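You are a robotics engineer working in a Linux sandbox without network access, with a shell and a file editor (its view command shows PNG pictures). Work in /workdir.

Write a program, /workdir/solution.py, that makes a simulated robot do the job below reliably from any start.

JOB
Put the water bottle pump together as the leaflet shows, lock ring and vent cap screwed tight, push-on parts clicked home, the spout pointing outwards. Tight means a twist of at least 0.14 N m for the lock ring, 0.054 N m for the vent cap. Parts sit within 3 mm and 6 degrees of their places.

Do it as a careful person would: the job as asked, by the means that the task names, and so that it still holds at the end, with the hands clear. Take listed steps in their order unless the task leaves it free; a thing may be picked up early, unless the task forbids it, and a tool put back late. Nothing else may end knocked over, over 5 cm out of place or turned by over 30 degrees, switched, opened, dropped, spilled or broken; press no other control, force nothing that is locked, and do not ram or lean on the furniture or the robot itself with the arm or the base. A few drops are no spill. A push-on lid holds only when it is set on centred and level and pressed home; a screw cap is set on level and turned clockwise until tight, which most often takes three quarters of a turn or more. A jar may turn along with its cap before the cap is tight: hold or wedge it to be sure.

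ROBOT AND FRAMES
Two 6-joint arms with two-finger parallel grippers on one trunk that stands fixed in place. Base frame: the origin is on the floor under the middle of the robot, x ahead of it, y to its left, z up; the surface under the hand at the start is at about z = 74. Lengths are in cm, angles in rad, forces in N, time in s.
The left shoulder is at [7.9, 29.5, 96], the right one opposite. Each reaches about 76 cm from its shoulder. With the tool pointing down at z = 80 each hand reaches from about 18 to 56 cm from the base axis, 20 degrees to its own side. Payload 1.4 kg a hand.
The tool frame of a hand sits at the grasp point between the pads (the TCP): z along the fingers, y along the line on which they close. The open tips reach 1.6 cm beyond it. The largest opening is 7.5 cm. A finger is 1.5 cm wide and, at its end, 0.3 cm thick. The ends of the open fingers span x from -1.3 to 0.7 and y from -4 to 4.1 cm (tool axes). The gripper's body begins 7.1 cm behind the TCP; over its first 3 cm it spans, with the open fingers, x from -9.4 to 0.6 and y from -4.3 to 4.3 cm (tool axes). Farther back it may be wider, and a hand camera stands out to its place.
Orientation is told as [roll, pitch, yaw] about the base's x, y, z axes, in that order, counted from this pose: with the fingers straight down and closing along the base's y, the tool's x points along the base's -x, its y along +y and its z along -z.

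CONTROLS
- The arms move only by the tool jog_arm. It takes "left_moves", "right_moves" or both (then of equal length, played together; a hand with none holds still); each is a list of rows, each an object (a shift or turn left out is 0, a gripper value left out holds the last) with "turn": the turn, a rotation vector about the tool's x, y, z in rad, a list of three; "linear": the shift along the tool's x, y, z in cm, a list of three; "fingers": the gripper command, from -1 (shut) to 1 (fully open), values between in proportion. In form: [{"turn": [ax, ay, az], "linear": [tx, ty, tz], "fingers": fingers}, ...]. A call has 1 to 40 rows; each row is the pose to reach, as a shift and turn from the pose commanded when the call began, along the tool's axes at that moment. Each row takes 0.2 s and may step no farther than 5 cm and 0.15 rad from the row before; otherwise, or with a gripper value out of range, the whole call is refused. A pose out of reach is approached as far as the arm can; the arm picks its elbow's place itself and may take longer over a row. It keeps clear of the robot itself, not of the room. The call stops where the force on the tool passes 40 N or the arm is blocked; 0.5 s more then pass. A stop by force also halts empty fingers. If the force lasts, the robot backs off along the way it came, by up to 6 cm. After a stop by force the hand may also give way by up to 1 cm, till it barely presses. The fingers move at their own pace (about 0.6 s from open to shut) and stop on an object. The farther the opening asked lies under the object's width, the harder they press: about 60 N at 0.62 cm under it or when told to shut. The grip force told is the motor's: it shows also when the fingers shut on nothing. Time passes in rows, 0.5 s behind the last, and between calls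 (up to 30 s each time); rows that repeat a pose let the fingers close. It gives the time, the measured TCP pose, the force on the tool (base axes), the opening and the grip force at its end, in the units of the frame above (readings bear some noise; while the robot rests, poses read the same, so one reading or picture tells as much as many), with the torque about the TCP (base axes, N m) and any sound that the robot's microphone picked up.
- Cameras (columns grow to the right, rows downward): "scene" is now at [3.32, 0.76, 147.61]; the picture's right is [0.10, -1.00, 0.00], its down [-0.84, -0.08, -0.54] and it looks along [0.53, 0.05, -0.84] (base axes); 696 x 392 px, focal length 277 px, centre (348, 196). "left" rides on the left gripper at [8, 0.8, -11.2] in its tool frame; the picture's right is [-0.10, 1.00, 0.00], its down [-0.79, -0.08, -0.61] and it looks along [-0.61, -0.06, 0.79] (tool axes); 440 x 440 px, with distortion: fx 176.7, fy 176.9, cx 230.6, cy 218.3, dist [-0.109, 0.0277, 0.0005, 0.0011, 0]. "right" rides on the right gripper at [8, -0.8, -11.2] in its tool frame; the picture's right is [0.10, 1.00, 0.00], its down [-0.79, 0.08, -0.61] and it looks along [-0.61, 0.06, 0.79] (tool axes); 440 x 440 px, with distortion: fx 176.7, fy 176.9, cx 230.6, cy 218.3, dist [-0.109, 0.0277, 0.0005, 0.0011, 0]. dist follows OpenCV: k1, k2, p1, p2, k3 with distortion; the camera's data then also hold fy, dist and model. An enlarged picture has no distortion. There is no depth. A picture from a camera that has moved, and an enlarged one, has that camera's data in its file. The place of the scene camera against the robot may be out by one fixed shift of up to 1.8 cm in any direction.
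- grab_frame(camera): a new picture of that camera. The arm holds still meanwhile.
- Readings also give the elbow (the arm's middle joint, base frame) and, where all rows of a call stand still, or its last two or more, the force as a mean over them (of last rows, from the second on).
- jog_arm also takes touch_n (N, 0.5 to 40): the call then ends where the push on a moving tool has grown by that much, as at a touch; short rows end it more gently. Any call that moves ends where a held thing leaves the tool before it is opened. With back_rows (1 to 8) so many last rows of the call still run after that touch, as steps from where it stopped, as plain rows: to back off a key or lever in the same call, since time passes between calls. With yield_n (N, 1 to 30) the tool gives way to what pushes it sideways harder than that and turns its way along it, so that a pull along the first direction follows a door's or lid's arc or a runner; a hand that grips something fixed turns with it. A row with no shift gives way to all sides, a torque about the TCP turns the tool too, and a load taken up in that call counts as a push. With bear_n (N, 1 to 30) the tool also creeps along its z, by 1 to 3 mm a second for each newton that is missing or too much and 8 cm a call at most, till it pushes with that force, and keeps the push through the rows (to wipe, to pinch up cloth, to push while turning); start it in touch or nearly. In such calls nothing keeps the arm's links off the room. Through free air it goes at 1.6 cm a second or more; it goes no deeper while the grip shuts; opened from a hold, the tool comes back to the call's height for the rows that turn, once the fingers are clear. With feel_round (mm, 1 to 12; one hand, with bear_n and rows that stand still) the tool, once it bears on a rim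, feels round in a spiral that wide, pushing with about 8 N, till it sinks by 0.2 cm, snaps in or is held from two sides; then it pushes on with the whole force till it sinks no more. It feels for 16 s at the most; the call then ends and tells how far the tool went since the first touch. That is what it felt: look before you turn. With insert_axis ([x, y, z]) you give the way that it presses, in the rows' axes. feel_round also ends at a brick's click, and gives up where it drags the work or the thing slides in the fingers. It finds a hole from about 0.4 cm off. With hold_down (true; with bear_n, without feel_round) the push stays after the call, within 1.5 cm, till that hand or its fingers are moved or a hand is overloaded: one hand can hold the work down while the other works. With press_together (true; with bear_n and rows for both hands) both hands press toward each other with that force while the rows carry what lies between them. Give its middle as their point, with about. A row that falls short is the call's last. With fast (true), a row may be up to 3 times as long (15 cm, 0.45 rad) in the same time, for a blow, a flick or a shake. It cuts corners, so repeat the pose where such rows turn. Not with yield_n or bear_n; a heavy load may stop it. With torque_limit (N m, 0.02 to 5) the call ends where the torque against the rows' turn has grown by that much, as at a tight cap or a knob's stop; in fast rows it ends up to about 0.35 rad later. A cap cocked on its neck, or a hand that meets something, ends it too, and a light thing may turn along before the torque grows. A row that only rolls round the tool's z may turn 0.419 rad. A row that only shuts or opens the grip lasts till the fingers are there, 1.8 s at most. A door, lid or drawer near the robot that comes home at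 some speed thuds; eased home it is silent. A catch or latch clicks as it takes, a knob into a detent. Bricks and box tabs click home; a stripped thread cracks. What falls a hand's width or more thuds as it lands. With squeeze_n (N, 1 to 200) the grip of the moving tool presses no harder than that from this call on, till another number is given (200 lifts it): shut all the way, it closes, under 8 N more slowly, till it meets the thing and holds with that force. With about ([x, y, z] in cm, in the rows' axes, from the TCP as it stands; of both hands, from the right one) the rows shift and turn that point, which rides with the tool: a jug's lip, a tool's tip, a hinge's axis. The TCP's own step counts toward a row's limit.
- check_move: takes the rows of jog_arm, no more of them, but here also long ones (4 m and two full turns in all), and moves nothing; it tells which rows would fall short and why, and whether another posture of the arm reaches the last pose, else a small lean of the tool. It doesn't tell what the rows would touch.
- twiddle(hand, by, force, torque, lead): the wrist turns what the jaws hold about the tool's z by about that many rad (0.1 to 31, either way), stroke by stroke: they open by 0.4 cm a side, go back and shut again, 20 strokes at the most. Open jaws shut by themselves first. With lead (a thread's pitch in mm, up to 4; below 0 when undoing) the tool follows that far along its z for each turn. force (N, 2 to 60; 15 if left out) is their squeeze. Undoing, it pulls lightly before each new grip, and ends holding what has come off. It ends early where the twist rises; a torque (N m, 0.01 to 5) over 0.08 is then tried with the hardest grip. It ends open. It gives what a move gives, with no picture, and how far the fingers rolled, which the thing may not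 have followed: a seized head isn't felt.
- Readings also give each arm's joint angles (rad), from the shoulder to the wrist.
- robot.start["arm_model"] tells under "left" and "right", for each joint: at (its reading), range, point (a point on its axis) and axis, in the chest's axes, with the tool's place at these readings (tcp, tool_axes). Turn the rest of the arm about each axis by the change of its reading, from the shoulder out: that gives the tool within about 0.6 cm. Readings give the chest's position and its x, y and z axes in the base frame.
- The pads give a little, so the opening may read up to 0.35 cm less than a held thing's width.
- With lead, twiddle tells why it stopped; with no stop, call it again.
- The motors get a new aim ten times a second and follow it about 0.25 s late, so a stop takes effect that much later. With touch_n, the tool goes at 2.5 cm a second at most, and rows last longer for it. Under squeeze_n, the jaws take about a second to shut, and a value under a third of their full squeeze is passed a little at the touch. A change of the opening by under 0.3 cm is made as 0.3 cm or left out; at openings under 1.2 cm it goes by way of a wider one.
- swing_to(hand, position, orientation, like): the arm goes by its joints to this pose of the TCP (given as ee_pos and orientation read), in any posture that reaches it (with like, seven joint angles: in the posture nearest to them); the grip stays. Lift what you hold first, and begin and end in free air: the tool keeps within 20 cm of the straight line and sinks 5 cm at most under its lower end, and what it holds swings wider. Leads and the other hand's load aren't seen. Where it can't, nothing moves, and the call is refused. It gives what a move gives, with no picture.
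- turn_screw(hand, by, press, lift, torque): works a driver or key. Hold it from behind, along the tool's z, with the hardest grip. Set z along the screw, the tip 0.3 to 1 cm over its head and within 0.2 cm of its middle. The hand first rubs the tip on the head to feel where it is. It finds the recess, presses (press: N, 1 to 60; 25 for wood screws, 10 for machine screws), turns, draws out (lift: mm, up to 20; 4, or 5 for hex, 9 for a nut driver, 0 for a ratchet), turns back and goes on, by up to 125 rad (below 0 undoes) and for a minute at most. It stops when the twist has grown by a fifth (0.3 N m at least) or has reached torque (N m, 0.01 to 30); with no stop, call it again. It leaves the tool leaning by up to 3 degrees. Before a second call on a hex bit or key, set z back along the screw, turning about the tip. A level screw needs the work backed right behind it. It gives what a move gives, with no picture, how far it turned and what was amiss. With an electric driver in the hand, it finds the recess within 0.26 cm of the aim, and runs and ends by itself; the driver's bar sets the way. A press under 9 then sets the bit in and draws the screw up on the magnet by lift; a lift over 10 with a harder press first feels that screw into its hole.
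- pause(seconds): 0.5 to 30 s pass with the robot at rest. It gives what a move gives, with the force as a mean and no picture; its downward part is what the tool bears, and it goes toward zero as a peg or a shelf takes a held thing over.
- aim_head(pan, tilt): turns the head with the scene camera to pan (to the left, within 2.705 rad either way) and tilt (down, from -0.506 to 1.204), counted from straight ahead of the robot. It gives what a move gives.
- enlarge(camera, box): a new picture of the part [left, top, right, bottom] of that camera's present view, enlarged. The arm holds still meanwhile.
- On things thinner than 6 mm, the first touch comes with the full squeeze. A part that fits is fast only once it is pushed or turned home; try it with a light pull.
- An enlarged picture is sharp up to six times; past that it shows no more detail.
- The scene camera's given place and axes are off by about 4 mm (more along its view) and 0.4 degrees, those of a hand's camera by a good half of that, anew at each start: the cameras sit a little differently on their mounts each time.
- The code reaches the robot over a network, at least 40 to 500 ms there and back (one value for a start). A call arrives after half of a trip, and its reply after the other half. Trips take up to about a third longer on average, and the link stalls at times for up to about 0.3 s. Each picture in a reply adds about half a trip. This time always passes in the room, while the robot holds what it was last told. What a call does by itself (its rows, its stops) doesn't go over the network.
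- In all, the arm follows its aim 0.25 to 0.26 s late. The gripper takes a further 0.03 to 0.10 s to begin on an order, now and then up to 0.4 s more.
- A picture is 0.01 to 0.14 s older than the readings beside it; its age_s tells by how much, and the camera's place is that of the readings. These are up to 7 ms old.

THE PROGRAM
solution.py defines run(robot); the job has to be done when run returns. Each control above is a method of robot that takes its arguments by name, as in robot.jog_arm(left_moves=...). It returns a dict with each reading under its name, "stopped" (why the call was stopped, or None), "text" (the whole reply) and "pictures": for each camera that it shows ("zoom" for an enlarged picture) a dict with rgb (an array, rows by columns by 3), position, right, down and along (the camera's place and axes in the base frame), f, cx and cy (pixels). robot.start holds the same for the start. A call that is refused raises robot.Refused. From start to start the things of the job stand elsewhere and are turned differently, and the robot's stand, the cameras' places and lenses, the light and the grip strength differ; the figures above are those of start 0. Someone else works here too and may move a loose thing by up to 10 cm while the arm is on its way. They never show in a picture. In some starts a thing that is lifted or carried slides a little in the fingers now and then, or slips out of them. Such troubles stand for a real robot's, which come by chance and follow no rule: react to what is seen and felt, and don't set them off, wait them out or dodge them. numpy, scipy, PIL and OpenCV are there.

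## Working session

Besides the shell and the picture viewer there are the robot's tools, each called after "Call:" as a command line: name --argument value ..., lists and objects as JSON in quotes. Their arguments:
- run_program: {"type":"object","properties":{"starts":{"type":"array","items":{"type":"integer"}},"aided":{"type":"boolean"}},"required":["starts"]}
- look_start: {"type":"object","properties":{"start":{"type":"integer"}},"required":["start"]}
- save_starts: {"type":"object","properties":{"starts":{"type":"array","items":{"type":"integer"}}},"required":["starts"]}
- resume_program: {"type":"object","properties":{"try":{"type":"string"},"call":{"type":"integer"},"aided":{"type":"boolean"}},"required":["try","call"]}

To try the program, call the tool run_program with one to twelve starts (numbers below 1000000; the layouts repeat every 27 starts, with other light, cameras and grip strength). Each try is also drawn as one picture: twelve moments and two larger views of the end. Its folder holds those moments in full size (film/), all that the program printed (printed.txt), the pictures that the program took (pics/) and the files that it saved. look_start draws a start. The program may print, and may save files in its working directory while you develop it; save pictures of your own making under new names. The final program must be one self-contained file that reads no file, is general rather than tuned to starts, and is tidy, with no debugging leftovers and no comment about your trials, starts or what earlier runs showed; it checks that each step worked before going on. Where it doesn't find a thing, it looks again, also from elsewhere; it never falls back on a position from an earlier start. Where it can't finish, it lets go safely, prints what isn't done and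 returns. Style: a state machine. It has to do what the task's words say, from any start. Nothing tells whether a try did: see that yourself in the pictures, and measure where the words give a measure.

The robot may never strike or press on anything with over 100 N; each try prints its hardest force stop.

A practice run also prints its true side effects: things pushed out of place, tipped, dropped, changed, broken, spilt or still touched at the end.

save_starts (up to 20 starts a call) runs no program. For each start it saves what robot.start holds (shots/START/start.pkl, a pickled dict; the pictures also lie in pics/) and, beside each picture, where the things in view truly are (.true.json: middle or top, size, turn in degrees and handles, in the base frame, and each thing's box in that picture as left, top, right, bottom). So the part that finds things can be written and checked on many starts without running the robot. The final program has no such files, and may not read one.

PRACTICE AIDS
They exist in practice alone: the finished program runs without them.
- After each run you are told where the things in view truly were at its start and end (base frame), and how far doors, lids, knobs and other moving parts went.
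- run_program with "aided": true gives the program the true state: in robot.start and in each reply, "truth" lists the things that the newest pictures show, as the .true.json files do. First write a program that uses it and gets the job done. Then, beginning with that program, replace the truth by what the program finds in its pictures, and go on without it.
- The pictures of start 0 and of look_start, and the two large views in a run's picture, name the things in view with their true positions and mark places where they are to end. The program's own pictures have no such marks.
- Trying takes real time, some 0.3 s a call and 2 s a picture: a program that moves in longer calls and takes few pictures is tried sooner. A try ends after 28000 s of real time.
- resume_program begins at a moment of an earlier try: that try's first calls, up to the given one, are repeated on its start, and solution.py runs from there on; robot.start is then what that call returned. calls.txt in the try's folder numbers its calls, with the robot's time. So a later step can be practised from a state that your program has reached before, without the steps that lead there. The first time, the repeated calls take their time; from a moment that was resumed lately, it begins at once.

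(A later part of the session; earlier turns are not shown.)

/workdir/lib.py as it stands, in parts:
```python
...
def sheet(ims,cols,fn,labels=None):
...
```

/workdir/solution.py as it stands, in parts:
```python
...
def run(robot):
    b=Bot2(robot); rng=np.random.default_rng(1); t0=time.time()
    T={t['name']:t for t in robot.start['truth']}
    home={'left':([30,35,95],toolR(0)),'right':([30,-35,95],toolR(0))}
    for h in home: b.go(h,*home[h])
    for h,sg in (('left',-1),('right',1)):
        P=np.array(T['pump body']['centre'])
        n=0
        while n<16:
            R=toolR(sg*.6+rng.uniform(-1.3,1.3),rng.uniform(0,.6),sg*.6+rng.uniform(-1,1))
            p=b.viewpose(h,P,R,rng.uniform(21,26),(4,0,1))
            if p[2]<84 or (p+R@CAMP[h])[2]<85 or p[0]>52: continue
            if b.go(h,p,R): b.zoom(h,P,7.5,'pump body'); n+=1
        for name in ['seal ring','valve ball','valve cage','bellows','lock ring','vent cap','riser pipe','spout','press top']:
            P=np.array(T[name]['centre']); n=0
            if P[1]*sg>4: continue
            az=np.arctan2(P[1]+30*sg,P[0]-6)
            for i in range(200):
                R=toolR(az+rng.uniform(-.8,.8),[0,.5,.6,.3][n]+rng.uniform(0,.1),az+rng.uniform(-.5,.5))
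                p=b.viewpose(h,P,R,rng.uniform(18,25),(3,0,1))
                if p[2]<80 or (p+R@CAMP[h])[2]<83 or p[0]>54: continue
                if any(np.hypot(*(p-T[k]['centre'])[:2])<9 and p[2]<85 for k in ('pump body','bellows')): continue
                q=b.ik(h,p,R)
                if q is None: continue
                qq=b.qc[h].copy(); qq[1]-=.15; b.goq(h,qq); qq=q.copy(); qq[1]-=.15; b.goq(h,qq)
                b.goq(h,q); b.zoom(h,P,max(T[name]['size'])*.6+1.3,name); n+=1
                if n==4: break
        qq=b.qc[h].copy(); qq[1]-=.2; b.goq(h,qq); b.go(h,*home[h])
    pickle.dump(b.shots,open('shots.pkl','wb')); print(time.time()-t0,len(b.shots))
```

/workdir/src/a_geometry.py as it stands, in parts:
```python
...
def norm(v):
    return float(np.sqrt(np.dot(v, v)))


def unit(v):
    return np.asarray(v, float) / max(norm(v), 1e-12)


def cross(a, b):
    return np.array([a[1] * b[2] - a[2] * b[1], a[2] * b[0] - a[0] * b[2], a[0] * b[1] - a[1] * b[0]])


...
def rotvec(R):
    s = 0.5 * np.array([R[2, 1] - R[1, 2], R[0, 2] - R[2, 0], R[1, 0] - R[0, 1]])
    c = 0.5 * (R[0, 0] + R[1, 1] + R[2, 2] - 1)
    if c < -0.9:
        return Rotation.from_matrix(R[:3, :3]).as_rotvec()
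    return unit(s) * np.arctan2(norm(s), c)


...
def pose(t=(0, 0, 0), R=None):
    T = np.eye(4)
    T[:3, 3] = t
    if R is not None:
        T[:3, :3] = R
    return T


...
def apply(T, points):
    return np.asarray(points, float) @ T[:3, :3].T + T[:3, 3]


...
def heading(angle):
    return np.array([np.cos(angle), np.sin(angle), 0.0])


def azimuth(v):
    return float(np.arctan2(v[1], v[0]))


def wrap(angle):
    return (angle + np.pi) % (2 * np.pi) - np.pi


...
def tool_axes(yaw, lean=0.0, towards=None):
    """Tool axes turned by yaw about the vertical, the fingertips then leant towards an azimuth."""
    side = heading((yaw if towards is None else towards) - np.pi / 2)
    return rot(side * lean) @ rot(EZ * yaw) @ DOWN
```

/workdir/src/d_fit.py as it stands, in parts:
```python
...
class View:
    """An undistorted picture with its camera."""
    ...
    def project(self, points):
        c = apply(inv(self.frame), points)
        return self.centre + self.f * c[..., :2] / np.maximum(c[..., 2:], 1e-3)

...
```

View /workdir/tmp/a.png

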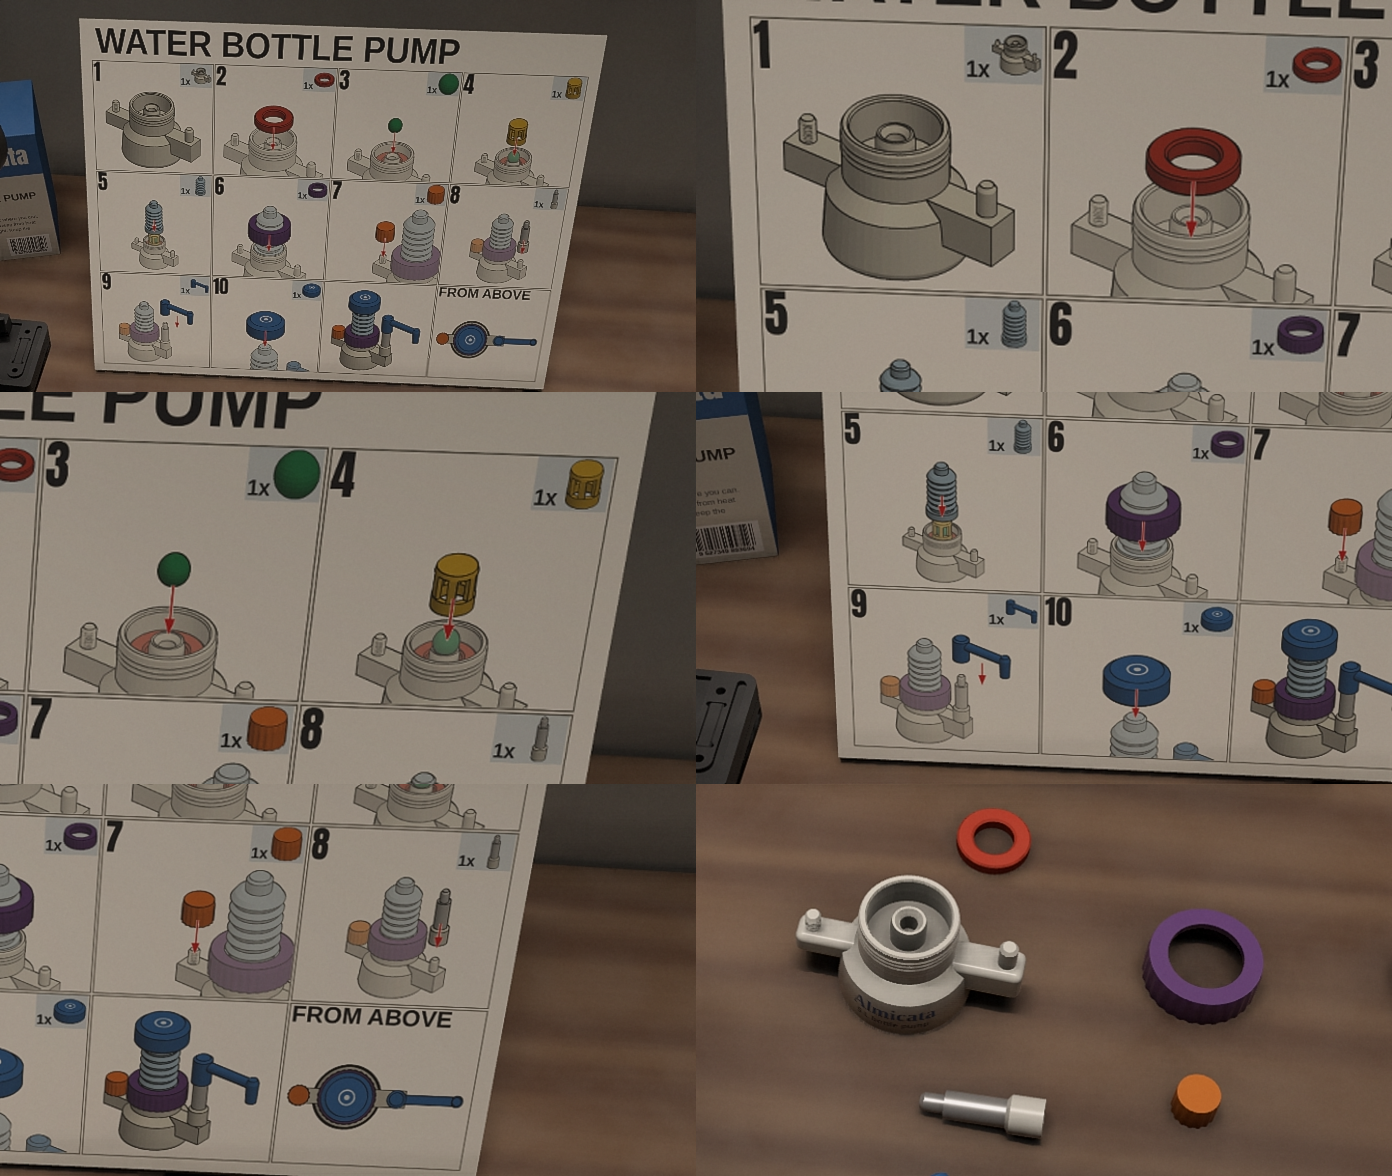

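```bash
cd /workdir; echo $PYTHONPATH; python - < /tmp/a.py && echo ok
```

```text
ok
```

View /workdir/tmp/a.png

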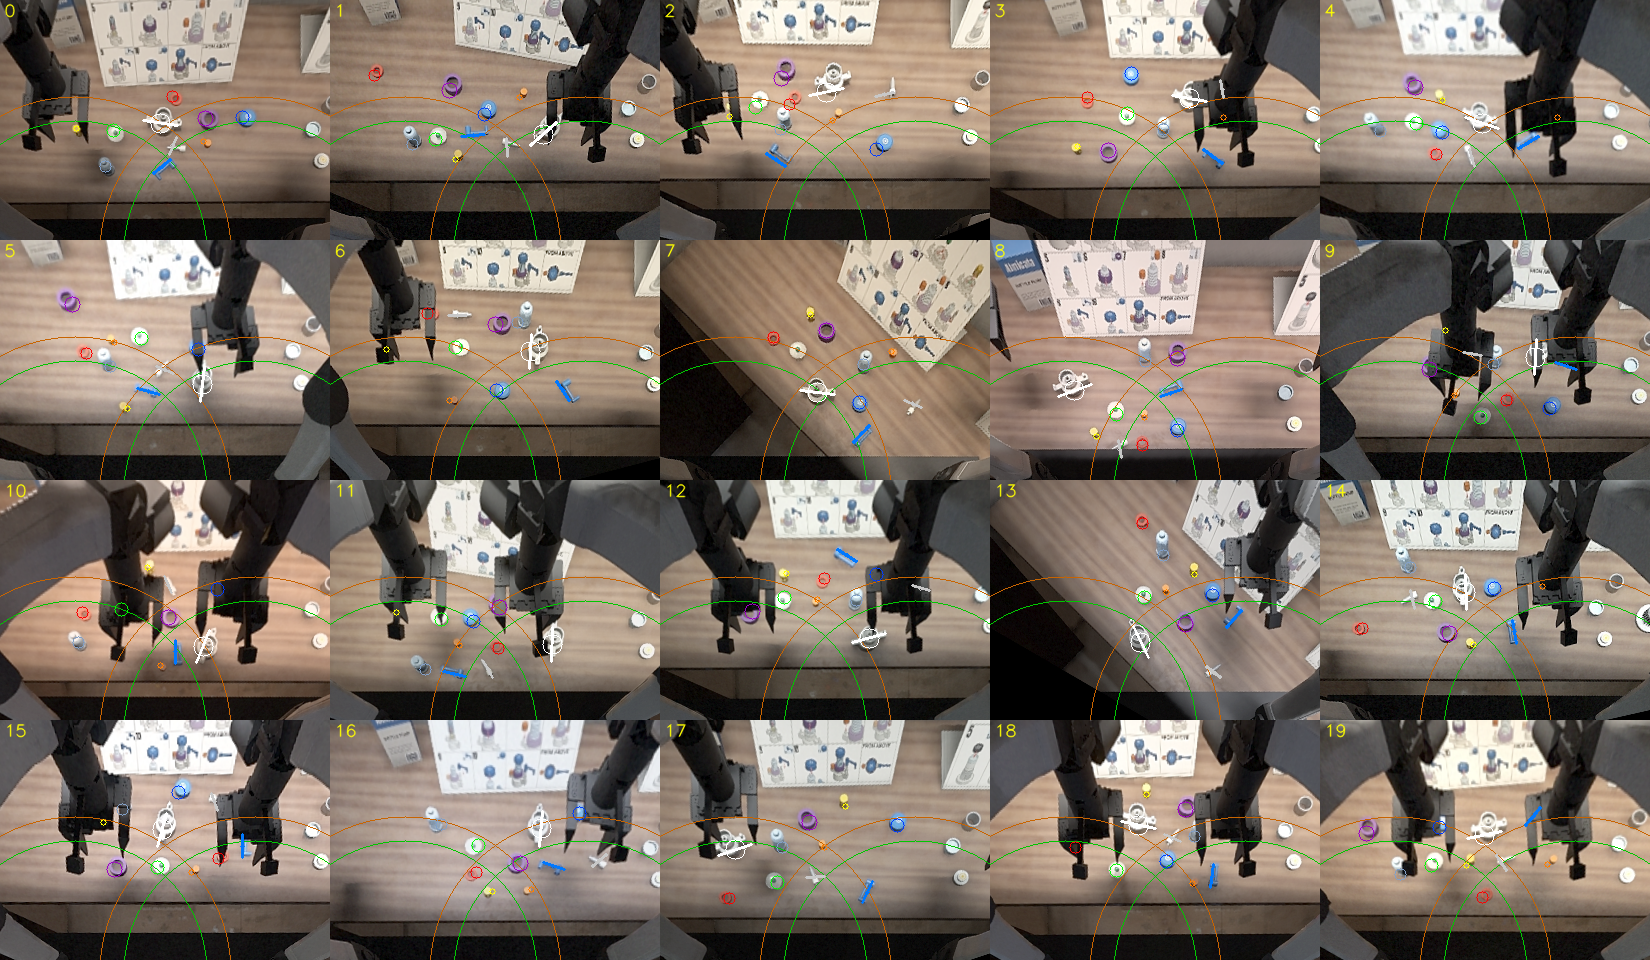

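```bash
cd /workdir; cat > src/e_chain.py <<'E'


# ---------------------------------------------------------------- kinematics

REAL_JOINTS = [0, 1, 3, 4, 5, 6]


class Chain:
    """An arm as the robot describes it: a turret, three parallel joints, a wrist and a roll."""

    def __init__(self, start, side):
        model = start["arm_model"][side]
        chest = pose(start["chest position"], np.array(start["chest axes"]).T)
        self.low, self.high = np.array(model["range"])[REAL_JOINTS].T
        self.points = apply(chest, np.array(model["point"])[REAL_JOINTS])
        self.axes = np.array([unit(chest[:3, :3] @ model["axis"][j]) for j in REAL_JOINTS])
        self.tool = chest @ pose(model["tcp"], Rotation.from_matrix(np.array(model["tool_axes"]).T).as_matrix())
        self.tool, self.points, self.axes = self.unfold(-np.array(model["at"])[REAL_JOINTS])
        self.wrist = self.points[4] + self.axes[4] * ((self.points[5] - self.points[4]) @ self.axes[4])
        self.wrist_in_tool = apply(inv(self.tool), self.wrist)
        self.links = np.diff([complex(p[2], p[0]) for p in (*self.points[1:4], self.wrist)])

    def unfold(self, q):
        """The tool's pose, and a point on each joint's axis with its direction."""
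        R, t, points, axes = np.eye(3), np.zeros(3), [], []
        for p, a, angle in zip(self.points, self.axes, q):
            points.append(R @ p + t)
            axes.append(R @ a)
            R = R @ rot(a * angle)
            t = points[-1] - R @ p
        return pose(t, R) @ self.tool, np.array(points), np.array(axes)

    def forward(self, q):
        return self.unfold(q)[0]

    def jacobian(self, q, point):
        """How the joints shift and turn a point that rides with the tool."""
        _, points, axes = self.unfold(q)
        return np.vstack([np.cross(axes, point - points).T, axes.T])

    def inverse(self, T):
        """The joint angles for a tool pose, elbow up and ranges unchecked; None beyond the arm's length."""
        base, (upper, fore, last) = self.points[0], self.links
        w = apply(T, self.wrist_in_tool) - base
        turret = azimuth(w)
        R = rot(-turret * EZ) @ T[:3, :3]
        pitch = np.arctan2(R[0, 2], R[2, 2])
        bend = np.arccos(np.clip(R[:, 2] @ self.tool[:3, 2], -1, 1))
        roll = rotvec(rot(-bend * self.axes[4]) @ rot(-pitch * EY) @ R @ self.tool[:3, :3].T) @ self.axes[5]
        shoulder = self.points[1] - base
        d = complex(w[2] - shoulder[2], np.hypot(w[0], w[1]) - shoulder[0]) - last * np.exp(1j * pitch)
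        c = (abs(d) ** 2 - abs(upper) ** 2 - abs(fore) ** 2) / (2 * abs(upper) * abs(fore))
        if abs(c) > 1:
            return None
        elbow = np.arccos(c) - np.angle(fore / upper)
        lift = np.angle(d / (upper + fore * np.exp(1j * elbow)))
        return np.array([turret * self.axes[0, 2], lift, elbow, wrap(pitch - lift - elbow), bend, roll])

    def room(self, q):
        """How far the joints are from their ends and the elbow from being straight."""
        straight = -np.angle(self.links[1] / self.links[0])
        return min((q - self.low).min(), (self.high - q).min(), (q[2] - straight) / 2)
E
cat > /tmp/a.py <<'E'
from lib import *
import time
st=pickle.load(open('shots/0/start.pkl','rb')); rng=np.random.default_rng(0)
for h in ('left','right'):
    C=Chain(st,h); E=[];t=time.time()
    for i in range(1000):
        q=rng.uniform([-1,-.3,.5,-1.4,.5,-2],[1,1.2,2,1.4,2.6,2]); T=C.forward(q)
        if apply(T,C.wrist_in_tool)[0]<15: continue
        q2=C.inverse(T); E.append(gap(C.forward(q2),T))
    print(np.abs(E).max(0)*[1,1,1,1000,1000,1000],time.time()-t,C.wrist_in_tool,C.links)
    R=Rotation.from_euler('xyz',st[h+'_orientation']).as_matrix()@DOWN
    print(C.inverse(pose(st[h+'_ee_pos'],R)),st[h+'_joint angles'])
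E
python /tmp/a.py
```

```text
[0.006 0.006 0.005 0.221 0.225 0.167] 0.21372413635253906 [ -4.399  -0.004 -16.635] [26.401+0.008j 24.491-6.004j  7.403-0.007j]
[0.236 0.165 1.671 1.29  1.58  0.226] [0.236, 0.166, 0.0, 1.672, 1.29, 1.58, 0.227]
[0.007 0.007 0.008 0.216 0.214 0.206] 0.20987296104431152 [ -4.397   0.005 -16.629] [26.403-0.j    24.498-5.998j  7.401-0.001j]
[-0.461  0.111  1.755  1.297  1.587 -0.447] [-0.459, 0.112, 0.0, 1.756, 1.295, 1.587, -0.445]
```

```bash
cd /workdir; cat > mk.sh <<'E'
#!/bin/bash
# usage: mk.sh experiment.py  -> solution.py = src + experiment
cat src/*.py "$@" > solution.py; python -m py_compile solution.py
E
chmod +x mk.sh; mkdir -p exp
cat > exp/bot3.py <<'E'

import pickle,time
def rd(r,h): return pose(r[h+'_ee_pos'],Rotation.from_euler('xyz',r[h+'_orientation']).as_matrix()@DOWN)
class Bot3:
    def __init__(s,robot):
        s.r=robot; s.last=robot.start; s.C={h:Chain(robot.start,h) for h in('left','right')}; s.qc={h:s.C[h].inverse(rd(robot.start,h)) for h in s.C}; s.shots=[]
    def rows(s,h,q,f=None):
        C=s.C[h]; q0=s.qc[h]; n=1
        while True:
            P=[C.forward(q0+(q-q0)*i/n) for i in range(n+1)]
            if all(norm(gap(a,b)[:3])<3.5 and norm(gap(a,b)[3:])<.14 for a,b in zip(P,P[1:])): break
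            n+=1
        return P
    def rel(s,P,f=None):
        return [dict(linear=list((inv(P[0])@T)[:3,3]),turn=list(rotvec((inv(P[0])@T)[:3,:3])),**({} if f is None else {'fingers':f})) for T in P[1:]]
    def go(s,h,T,f=None):
        q=s.C[h].inverse(T)
        if q is None or s.C[h].room(q)<.03: print('no ik',h,T[:3,3],q); return False
        P=s.rows(h,q)
        for i in range(0,len(P)-1,15):
            s.last=s.r.jog_arm(**{h+'_moves':s.rel(P[i:i+16],f)})
            if s.last['stopped'] or 'reach' in s.last['text']: print('!!',s.last['text'][:300])
        s.qc[h]=q; return True
    def shot(s,cam,box,tag):
        z=s.r.enlarge(camera=cam,box=box)['pictures']['zoom']
        s.shots.append(dict(tag=tag,cam=cam,pic=z,last={k:v for k,v in s.last.items() if k!='pictures'}))
E
cat > exp/e1.py <<'E'

def run(robot):
    b=Bot3(robot)
    # right camera looks level towards the left hand
    R=tool_axes(1.25,0.9,1.25)
    b.go('right',pose((36,-14,88),R))
    for yaw in (-1.9,-0.33,1.2):
        for f in (1,-1):
            b.go('left',pose((40,10,84),tool_axes(yaw)),f)
            b.go('left',pose((40,10,84),tool_axes(yaw)),f)
            b.shot('right',[110,20,350,260],(yaw,f))
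    pickle.dump(b.shots,open('shots.pkl','wb'))
    # guard
    for yl in (-0.75,0.8,-2.3):
        b.go('right',pose((34,-22,90),tool_axes(0.7)),-1)
        b.go('left',pose((36,2,86),tool_axes(yl)),-1)
        for name,Rr,z in (('vert.7',tool_axes(.7),86),('vert-.8',tool_axes(-.8),86),('lean50',tool_axes(1.2,.87),86),('lean90',tool_axes(1.2,1.57),84),('side',rot(heading(1.2)*1.5)@tool_axes(1.2,1.4),84)):
            d=heading(1.2); T0=b.C['right'].forward(b.qc['right'])
            P=[T0]+[pose(np.array((36,2,z))-d*k,Rr) for k in range(24,-1,-1)]
            t=robot.check_move(right_moves=b.rel(P))
            print(yl,name,t['text'][:420].replace('\n',' '))
E
./mk.sh exp/bot3.py exp/e1.py
```

```text
(no output)
```

Call:
run_program --starts '[0]'

```text
start 0: the program ran to its end; ended at 38 s after 41 calls; force stops 0; side effects: none; picture: runs/008_start0/film.png
truly, at the start (base frame, cm): pump body middle [49.0, 1.4, 76.9], turned -98.0 degrees; seal ring middle [57.8, -2.6, 74.4], turned -31.0 degrees; valve ball middle [46.4, 17.2, 75.2], turned -120.0 degrees; bellows middle [34.6, 19.7, 77.6], turned 105.0 degrees; valve cage middle [47.1, 29.6, 75.3], turned 165.0 degrees; lock ring middle [50.5, -13.4, 74.9], turned 114.0 degrees; vent cap middle [42.8, -12.9, 74.8], turned 132.0 degrees; riser pipe middle [41.4, -2.6, 74.8], turned 158.0 degrees; spout middle [34.4, 1.0, 74.8], turned 129.0 degrees; press top middle [51.0, -25.9, 75.0], turned -49.0 degrees; new lamp disc middle [37.0, -50.0, 74.9], turned -90.0 degrees; small dish middle [46.4, 17.2, 74.5], turned -120.0 degrees; frosted lens middle [47.0, -47.0, 74.8], turned -90.0 degrees; spot lamp base middle [44.0, -65.0, 76.9], turned -90.0 degrees; reflector middle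 [55.0, -53.0, 75.2], turned -90.0 degrees; burnt lamp disc middle [33.0, -75.0, 74.9], turned -90.0 degrees
truly, at the end (base frame, cm): pump body middle [49.0, 1.4, 76.9], turned -98.0 degrees; seal ring middle [57.8, -2.6, 74.4], turned -31.0 degrees; valve ball middle [46.4, 17.2, 75.2], turned -120.0 degrees; bellows middle [34.6, 19.7, 77.6], turned 105.0 degrees; valve cage middle [47.1, 29.6, 75.3], turned 165.0 degrees; lock ring middle [50.5, -13.4, 74.9], turned 114.0 degrees; vent cap middle [42.8, -12.9, 74.8], turned 132.0 degrees; riser pipe middle [41.4, -2.6, 74.8], turned 158.0 degrees; spout middle [34.4, 1.0, 74.8], turned 129.0 degrees; press top middle [51.0, -25.9, 75.0], turned -49.0 degrees; small dish middle [46.4, 17.2, 74.5], turned -120.0 degrees; new lamp disc middle [37.0, -50.0, 74.9], turned -90.0 degrees; frosted lens middle [47.0, -47.0, 74.8], turned -90.0 degrees; leaflet middle [72.5, 0.3, 87.3], turned -88.0 degrees; reflector middle [55.0, -53.0, 75.2], turned -90.0 degrees
; no clear posture reaches the last pose from here; it does with the tool turned by [0.367, -0.384, 0.0] rad about the base axes)
0.8 lean50 right hand would fall short: row 25 (row 25: the arm would meet the other arm; short by 0.6 cm and 0.0 rad; no clear posture reaches the last pose from here; it does with the tool turned by [0.07, 0.157, 0.192] rad about the base axes)
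0.8 lean90 right hand would fall short: row 2, 3, 4, 5, 6, 7, 8, 9, 10, 11, 12, 13, 14, 15, 16, 17, 18, 19, 20, 21, 22, 23, 24, 25 (row 2: joint 5 at its end (1 is at the shoulder); short by 0.9 cm and 0.035 rad; no clear posture reaches the last pose from here; it does with the tool turned by [-0.175, 0.07, -0.192] rad about the base axes)
0.8 side right hand would fall short: row 1, 2, 3, 4, 5, 6, 7, 8, 9, 10, 11, 12, 13, 14, 15, 16, 17, 18, 19, 20, 21, 22, 23, 24, 25 (row 1: the arm would meet the robot's body; short by 1.1 cm and 0.192 rad; no clear posture reaches the last pose from here; it does with the tool turned by [-0.262, 0.052, -0.017] rad about the base axes)
-2.3 vert.7 right hand would fall short: row 3, 4, 5, 6, 7, 8, 9, 10, 11, 12, 13, 14, 15, 16, 17, 18, 19, 20, 21, 22, 23, 24, 25 (row 3: the arm would meet the other arm; short by 1.2 cm and 0.0 rad; no clear posture reaches the last pose from here)
-2.3 vert-.8 right hand would fall short: row 10, 11, 12, 13, 14, 15, 16, 17, 18, 19, 20, 21, 22, 23, 24, 25 (row 10: the arm would meet the other arm; short by 0.4 cm and 0.0 rad; no clear posture reaches the last pose from here)
-2.3 lean50 right hand would fall short: row 18, 19, 20, 21, 22, 23, 24, 25 (row 18: the arm would meet the other arm; short by 1.2 cm and 0.0 rad; no clear posture reaches the last pose from here; it does with the tool turned by [0.489, -0.192, 0.0] rad about the base axes)
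-2.3 lean90 right hand would fall short: row 2, 3, 4, 5, 6, 7, 8, 9, 10, 11, 12, 13, 14, 15, 16, 17, 18, 19, 20, 21, 22, 23, 24, 25 (row 2: joint 5 at its end (1 is at the shoulder); short by 0.9 cm and 0.035 rad; no clear posture reaches the last pose from here; it does with the tool turned by [-0.175, 0.07, -0.192] rad about the base axes)
-2.3 side right hand would fall short: row 1, 2, 3, 4, 5, 6, 7, 8, 9, 10, 11, 12, 13, 14, 15, 16, 17, 18, 19, 20, 21, 22, 23, 24, 25 (row 1: the arm would meet the robot's body; short by 1.1 cm and 0.192 rad; no clear posture reaches the last pose from here; it does with the tool turned by [-0.262, 0.052, -0.017] rad about the base axes)
```

```bash
cd /workdir; cut -c1-40,100-260 runs/008_start0/printed.txt | sed 's/[0-9]*, //g' | head -12; cat > /tmp/a.py <<'E'
from lib import *
S=pickle.load(open('runs/008_start0/shots.pkl','rb'))
ims=[]
for s in S:
    v=View(s['pic']); ims.append((255*(cv2.resize(v.rgb[:,:,::-1],None,fx=1.2,fy=1.2)[::-1,::-1]/255.)**.5).astype(np.uint8))
sheet(ims,3,'tmp/a.png',[s['tag'] for s in S])
E
python /tmp/a.py
```

```text
-0.75 vert.7 right hand would fall short 25 (row 8: the arm would meet the other arm; short by 1.1 cm and 0.0 rad; no clear posture reaches the last pose from here)
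-0.75 vert-.8 right hand would fall shor25 (row 12: the arm would meet the other arm; short by 0.6 cm and 0.0 rad; no clear posture reaches the last pose from here)
-0.75 lean50 right hand would fall short short by 0.8 cm and 0.0 rad; no clear posture reaches the last pose from here; it does with the tool turned by [-0.-0.-0.192] rad about the base axes)
-0.75 lean90 right hand would fall short25 (row 2: joint 5 at its end (1 is at the shoulder); short by 0.9 cm and 0.035 rad; no clear posture reaches the last pose from h
-0.75 side right hand would fall short: 25 (row 1: the arm would meet the robot's body; short by 1.1 cm and 0.192 rad; no clear posture reaches the last pose from here; 
0.8 vert.7 right hand would fall short:  13: the arm would meet the other arm; short by 1.1 cm and 0.0 rad; no clear posture reaches the last pose from here)
0.8 vert-.8 right hand would fall short:meet the other arm; short by 1.0 cm and 0.0 rad; no clear posture reaches the last pose from here; it does with the tool turned by [0.-0.0.0] rad about
0.8 lean50 right hand would fall short: 0.6 cm and 0.0 rad; no clear posture reaches the last pose from here; it does with the tool turned by [0.0.0.192] rad about the base axes)
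0.8 lean90 right hand would fall short:  25 (row 2: joint 5 at its end (1 is at the shoulder); short by 0.9 cm and 0.035 rad; no clear posture reaches the last pose from her
0.8 side right hand would fall short: ro25 (row 1: the arm would meet the robot's body; short by 1.1 cm and 0.192 rad; no clear posture reaches the last pose from here; it
-2.3 vert.7 right hand would fall short:25 (row 3: the arm would meet the other arm; short by 1.2 cm and 0.0 rad; no clear posture reaches the last pose from here)
-2.3 vert-.8 right hand would fall short25 (row 10: the arm would meet the other arm; short by 0.4 cm and 0.0 rad; no clear posture reaches the last pose from here)
```

View /workdir/tmp/a.png

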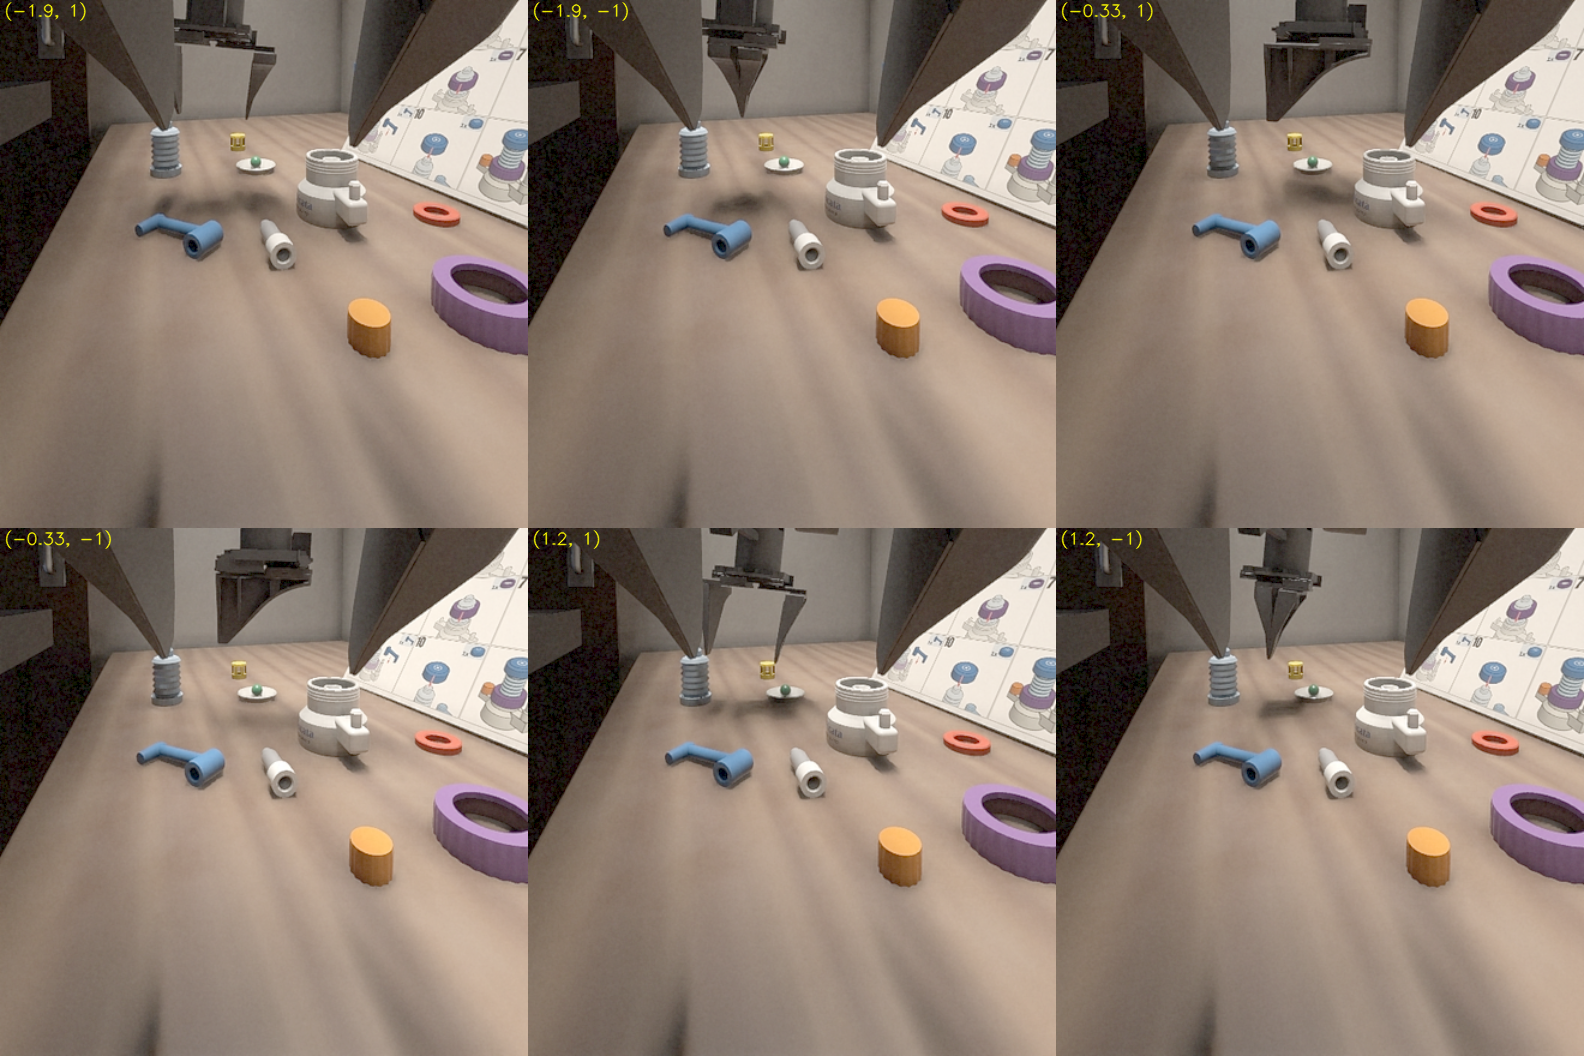

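```bash
cd /workdir; cat > exp/e1.py <<'E'

def run(robot):
    b=Bot3(robot); v=View(robot.start['pictures']['scene'])
    b.go('right',pose((28,-40,92),tool_axes(0)))
    P=np.array((38,2,97.)); los=unit(P-v.eye)
    z=unit(cross(los,EX)); z=z*np.sign(-z[1]); z=rot(los*-0.45)@z
    if z[0]<0: z=rot(los*0.9)@z
    print(z)
    for name,x in (('a',-los),('b',cross(los,z)),('c',los),('d',-cross(los,z))):
        R=np.c_[x,cross(z,x),z]
        for f in (1,-1):
            if not b.go('left',pose(P,R),f): continue
            b.go('left',pose(P,R),f)
            for c,w in ((P-3*z,58),(P-12*z,116)):
                u=v.project(c); b.shot('scene',[int(u[0]-w),int(u[1]-w*.563),int(u[0]+w),int(u[1]+w*.563)],(name,f,w))
    pickle.dump(b.shots,open('shots.pkl','wb'))
E
./mk.sh exp/bot3.py exp/e1.py
```

```text
(no output)
```

Call:
run_program --starts '[0]'

```text
start 0: the program ran to its end; ended at 1 s after 1 calls; force stops 0; side effects: none; picture: runs/009_start0/film.png
truly, at the start (base frame, cm): pump body middle [49.0, 1.4, 76.9], turned -98.0 degrees; seal ring middle [57.8, -2.6, 74.4], turned -31.0 degrees; valve ball middle [46.4, 17.2, 75.2], turned -120.0 degrees; bellows middle [34.6, 19.7, 77.6], turned 105.0 degrees; valve cage middle [47.1, 29.6, 75.3], turned 165.0 degrees; lock ring middle [50.5, -13.4, 74.9], turned 114.0 degrees; vent cap middle [42.8, -12.9, 74.8], turned 132.0 degrees; riser pipe middle [41.4, -2.6, 74.8], turned 158.0 degrees; spout middle [34.4, 1.0, 74.8], turned 129.0 degrees; press top middle [51.0, -25.9, 75.0], turned -49.0 degrees; new lamp disc middle [37.0, -50.0, 74.9], turned -90.0 degrees; small dish middle [46.4, 17.2, 74.5], turned -120.0 degrees; frosted lens middle [47.0, -47.0, 74.8],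 turned -90.0 degrees; spot lamp base middle [44.0, -65.0, 76.9], turned -90.0 degrees; reflector middle [55.0, -53.0, 75.2], turned -90.0 degrees; burnt lamp disc middle [33.0, -75.0, 74.9], turned -90.0 degrees
truly, at the end (base frame, cm): pump body middle [49.0, 1.4, 76.9], turned -98.0 degrees; seal ring middle [57.8, -2.6, 74.4], turned -31.0 degrees; valve ball middle [46.4, 17.2, 75.2], turned -120.0 degrees; bellows middle [34.6, 19.7, 77.6], turned 105.0 degrees; valve cage middle [47.1, 29.6, 75.3], turned 165.0 degrees; lock ring middle [50.5, -13.4, 74.9], turned 114.0 degrees; vent cap middle [42.8, -12.9, 74.8], turned 132.0 degrees; riser pipe middle [41.4, -2.6, 74.8], turned 158.0 degrees; spout middle [34.4, 1.0, 74.8], turned 129.0 degrees; press top middle [51.0, -25.9, 75.0], turned -49.0 degrees; new lamp disc middle [37.0, -50.0, 74.9], turned -90.0 degrees; frosted lens middle [47.0, -47.0, 74.8], turned -90.0 degrees; small dish middle [46.4, 17.2, 74.5], turned -120.0 degrees; spot lamp base middle [44.0, -65.0, 76.9], turned -90.0 degrees; reflector middle [55.0, -53.0, 75.2], turned -90.0 degrees; burnt lamp disc middle [33.0, -75.0, 74.9], turned -90.0 degrees
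[ 0.35884236 -0.90619799  0.22369033]
no ik left [38.  2. 97.] [ 0.42374124  0.89234994  2.42378894 -2.0547643   0.82506585  2.79332843]
no ik left [38.  2. 97.] [ 0.42374124  0.89234994  2.42378894 -2.0547643   0.82506585  2.79332843]
no ik left [38.  2. 97.] [ 0.36202978  0.62297238  2.48209052 -1.86264535  0.76645979  1.24961363]
no ik left [38.  2. 97.] [ 0.36202978  0.62297238  2.48209052 -1.86264535  0.76645979  1.24961363]
no ik left [38.  2. 97.] [ 0.50605793  0.48162987  2.6778195  -1.87736838  0.90373841 -0.38014197]
no ik left [38.  2. 97.] [ 0.50605793  0.48162987  2.6778195  -1.87736838  0.90373841 -0.38014197]
no ik left [38.  2. 97.] [ 0.57696418  0.81092898  2.61576988 -2.13016006  0.97185924 -1.97536658]
no ik left [38.  2. 97.] [ 0.57696418  0.81092898  2.61576988 -2.13016006  0.97185924 -1.97536658]
```

```bash
cd /workdir; cat > exp/e1.py <<'E'

def plan(start):
    C=Chain(start,'left'); v=View(start['pictures']['scene']); rng=np.random.default_rng(0); out=[]
    for name in 'abcd':
        best=None
        for i in range(3000):
            P=rng.uniform((36,-12,90),(50,15,108)); los=unit(P-v.eye)
            z=rot(los*rng.uniform(-3.2,3.2))@unit(cross(los,EX))
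            x={'a':-los,'b':cross(los,z),'c':los,'d':-cross(los,z)}[name]
            T=pose(P,np.c_[x,cross(z,x),z]); q=C.inverse(T)
            if q is None or C.room(q)<.1 or q[0]>.6: continue
            s=min(C.room(q),.3)
            if best is None or s>best[0]: best=(s,T,q)
        if best: out.append((name,best[1])); print(name,best[1][:3,3],best[2])
    return out
def run(robot):
    b=Bot3(robot); v=View(robot.start['pictures']['scene'])
    b.go('right',pose((28,-40,92),tool_axes(0)))
    for name,T in plan(robot.start):
        P,z=T[:3,3],T[:3,2]
        for f in (1,-1):
            if not b.go('left',T,f): continue
            b.go('left',T,f)
            for c,w in ((P-3*z,58),(P-12*z,116)):
                u=v.project(c); b.shot('scene',[int(u[0]-w),int(u[1]-w*.563),int(u[0]+w),int(u[1]+w*.563)],(name,f,w))
    pickle.dump(b.shots,open('shots.pkl','wb'))
E
./mk.sh exp/bot3.py exp/e1.py; python -c "
from solution import *
plan(pickle.load(open('shots/0/start.pkl','rb')))"
```

```text
a [39.94494309  7.71031094 90.25799288] [0.16330315 0.95202784 1.40443279 1.241576   0.34153791 0.59373422]
b [ 36.71009101  -7.47468056 102.45703997] [ 0.52946194  0.54686823  1.96465902 -1.14474767  0.3989571   1.112524  ]
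c [36.41053732 -0.18843104 99.05819452] [ 0.44846738  0.22049943  2.47568699 -1.15630133  0.43929561 -0.57016642]
```

Call:
run_program --starts '[0]'

```text
start 0: the program ran to its end; ended at 20 s after 25 calls; force stops 0; side effects: none; picture: runs/010_start0/film.png
truly, at the start (base frame, cm): pump body middle [49.0, 1.4, 76.9], turned -98.0 degrees; seal ring middle [57.8, -2.6, 74.4], turned -31.0 degrees; valve ball middle [46.4, 17.2, 75.2], turned -120.0 degrees; bellows middle [34.6, 19.7, 77.6], turned 105.0 degrees; valve cage middle [47.1, 29.6, 75.3], turned 165.0 degrees; lock ring middle [50.5, -13.4, 74.9], turned 114.0 degrees; vent cap middle [42.8, -12.9, 74.8], turned 132.0 degrees; riser pipe middle [41.4, -2.6, 74.8], turned 158.0 degrees; spout middle [34.4, 1.0, 74.8], turned 129.0 degrees; press top middle [51.0, -25.9, 75.0], turned -49.0 degrees; new lamp disc middle [37.0, -50.0, 74.9], turned -90.0 degrees; small dish middle [46.4, 17.2, 74.5], turned -120.0 degrees; frosted lens middle [47.0, -47.0, 74.8], turned -90.0 degrees; spot lamp base middle [44.0, -65.0, 76.9], turned -90.0 degrees; reflector middle [55.0, -53.0, 75.2], turned -90.0 degrees; burnt lamp disc middle [33.0, -75.0, 74.9], turned -90.0 degrees
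truly, at the end (base frame, cm): pump body middle [49.0, 1.4, 76.9], turned -98.0 degrees; seal ring middle [57.8, -2.6, 74.4], turned -31.0 degrees; valve ball middle [46.4, 17.2, 75.2], turned -120.0 degrees; bellows middle [34.6, 19.7, 77.6], turned 105.0 degrees; valve cage middle [47.1, 29.6, 75.3], turned 165.0 degrees; lock ring middle [50.5, -13.4, 74.9], turned 114.0 degrees; vent cap middle [42.8, -12.9, 74.8], turned 132.0 degrees; riser pipe middle [41.4, -2.6, 74.8], turned 158.0 degrees; spout middle [34.4, 1.0, 74.8], turned 129.0 degrees; press top middle [51.0, -25.9, 75.0], turned -49.0 degrees; new lamp disc middle [37.0, -50.0, 74.9], turned -90.0 degrees; frosted lens middle [47.0, -47.0, 74.8], turned -90.0 degrees; small dish middle [46.4, 17.2, 74.5], turned -120.0 degrees; spot lamp base middle [44.0, -65.0, 76.9], turned -90.0 degrees; reflector middle [55.0, -53.0, 75.2], turned -90.0 degrees; leaflet middle [72.5, 0.3, 87.3], turned -88.0 degrees
a [39.94494309  7.71031094 90.25799288] [0.16330315 0.95202784 1.40443279 1.241576   0.34153791 0.59373422]
b [ 36.71009101  -7.47468056 102.45703997] [ 0.52946194  0.54686823  1.96465902 -1.14474767  0.3989571   1.112524  ]
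c [36.41053732 -0.18843104 99.05819452] [ 0.44846738  0.22049943  2.47568699 -1.15630133  0.43929561 -0.57016642]
```

```bash
cd /workdir; cat > /tmp/a.py <<'E'
from lib import *
S=pickle.load(open('runs/010_start0/shots.pkl','rb'))
def rd(r,h): return pose(r[h+'_ee_pos'],Rotation.from_euler('xyz',r[h+'_orientation']).as_matrix()@DOWN)
ims=[];L=[]
for s in S:
    v=View(s['pic']); T=rd(s['last'],'left'); n,f,w=s['tag']
    if (n,f) not in (('a',1),('a',-1),('b',-1),('c',1)): continue
    sc=26 if w==58 else 13; N=390
    a,b=np.meshgrid((np.arange(N)-N/2)/sc,(np.arange(N)-N/2)/sc); zc=-4 if w==58 else -11
    Pt=np.stack([0*a,a,b+zc],-1) if n in 'ac' else np.stack([a-4,0*a,b+zc],-1)
    im=cv2.remap(v.rgb[:,:,::-1].copy(),v.project(apply(T,Pt)).astype(np.float32),None,cv2.INTER_CUBIC)
    im=(255*(im/255.)**.5).astype(np.uint8); o=im.copy()
    st=1 if w==58 else 2
    for k in range(-30,30,st):
        x=int(N/2+(k+(0 if n in 'ac' else 4))*sc); y=int(N/2+(k-zc)*sc); c=(0,255,255) if k==0 else (0,200,0)
        cv2.line(o,(x,0),(x,N),c); cv2.line(o,(0,y),(N,y),c)
    ims.append(cv2.addWeighted(im,.7,o,.3,0)); L.append(s['tag'])
sheet(ims,4,'tmp/a.png',L)
E
python /tmp/a.py
```

```text
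(no output)
```

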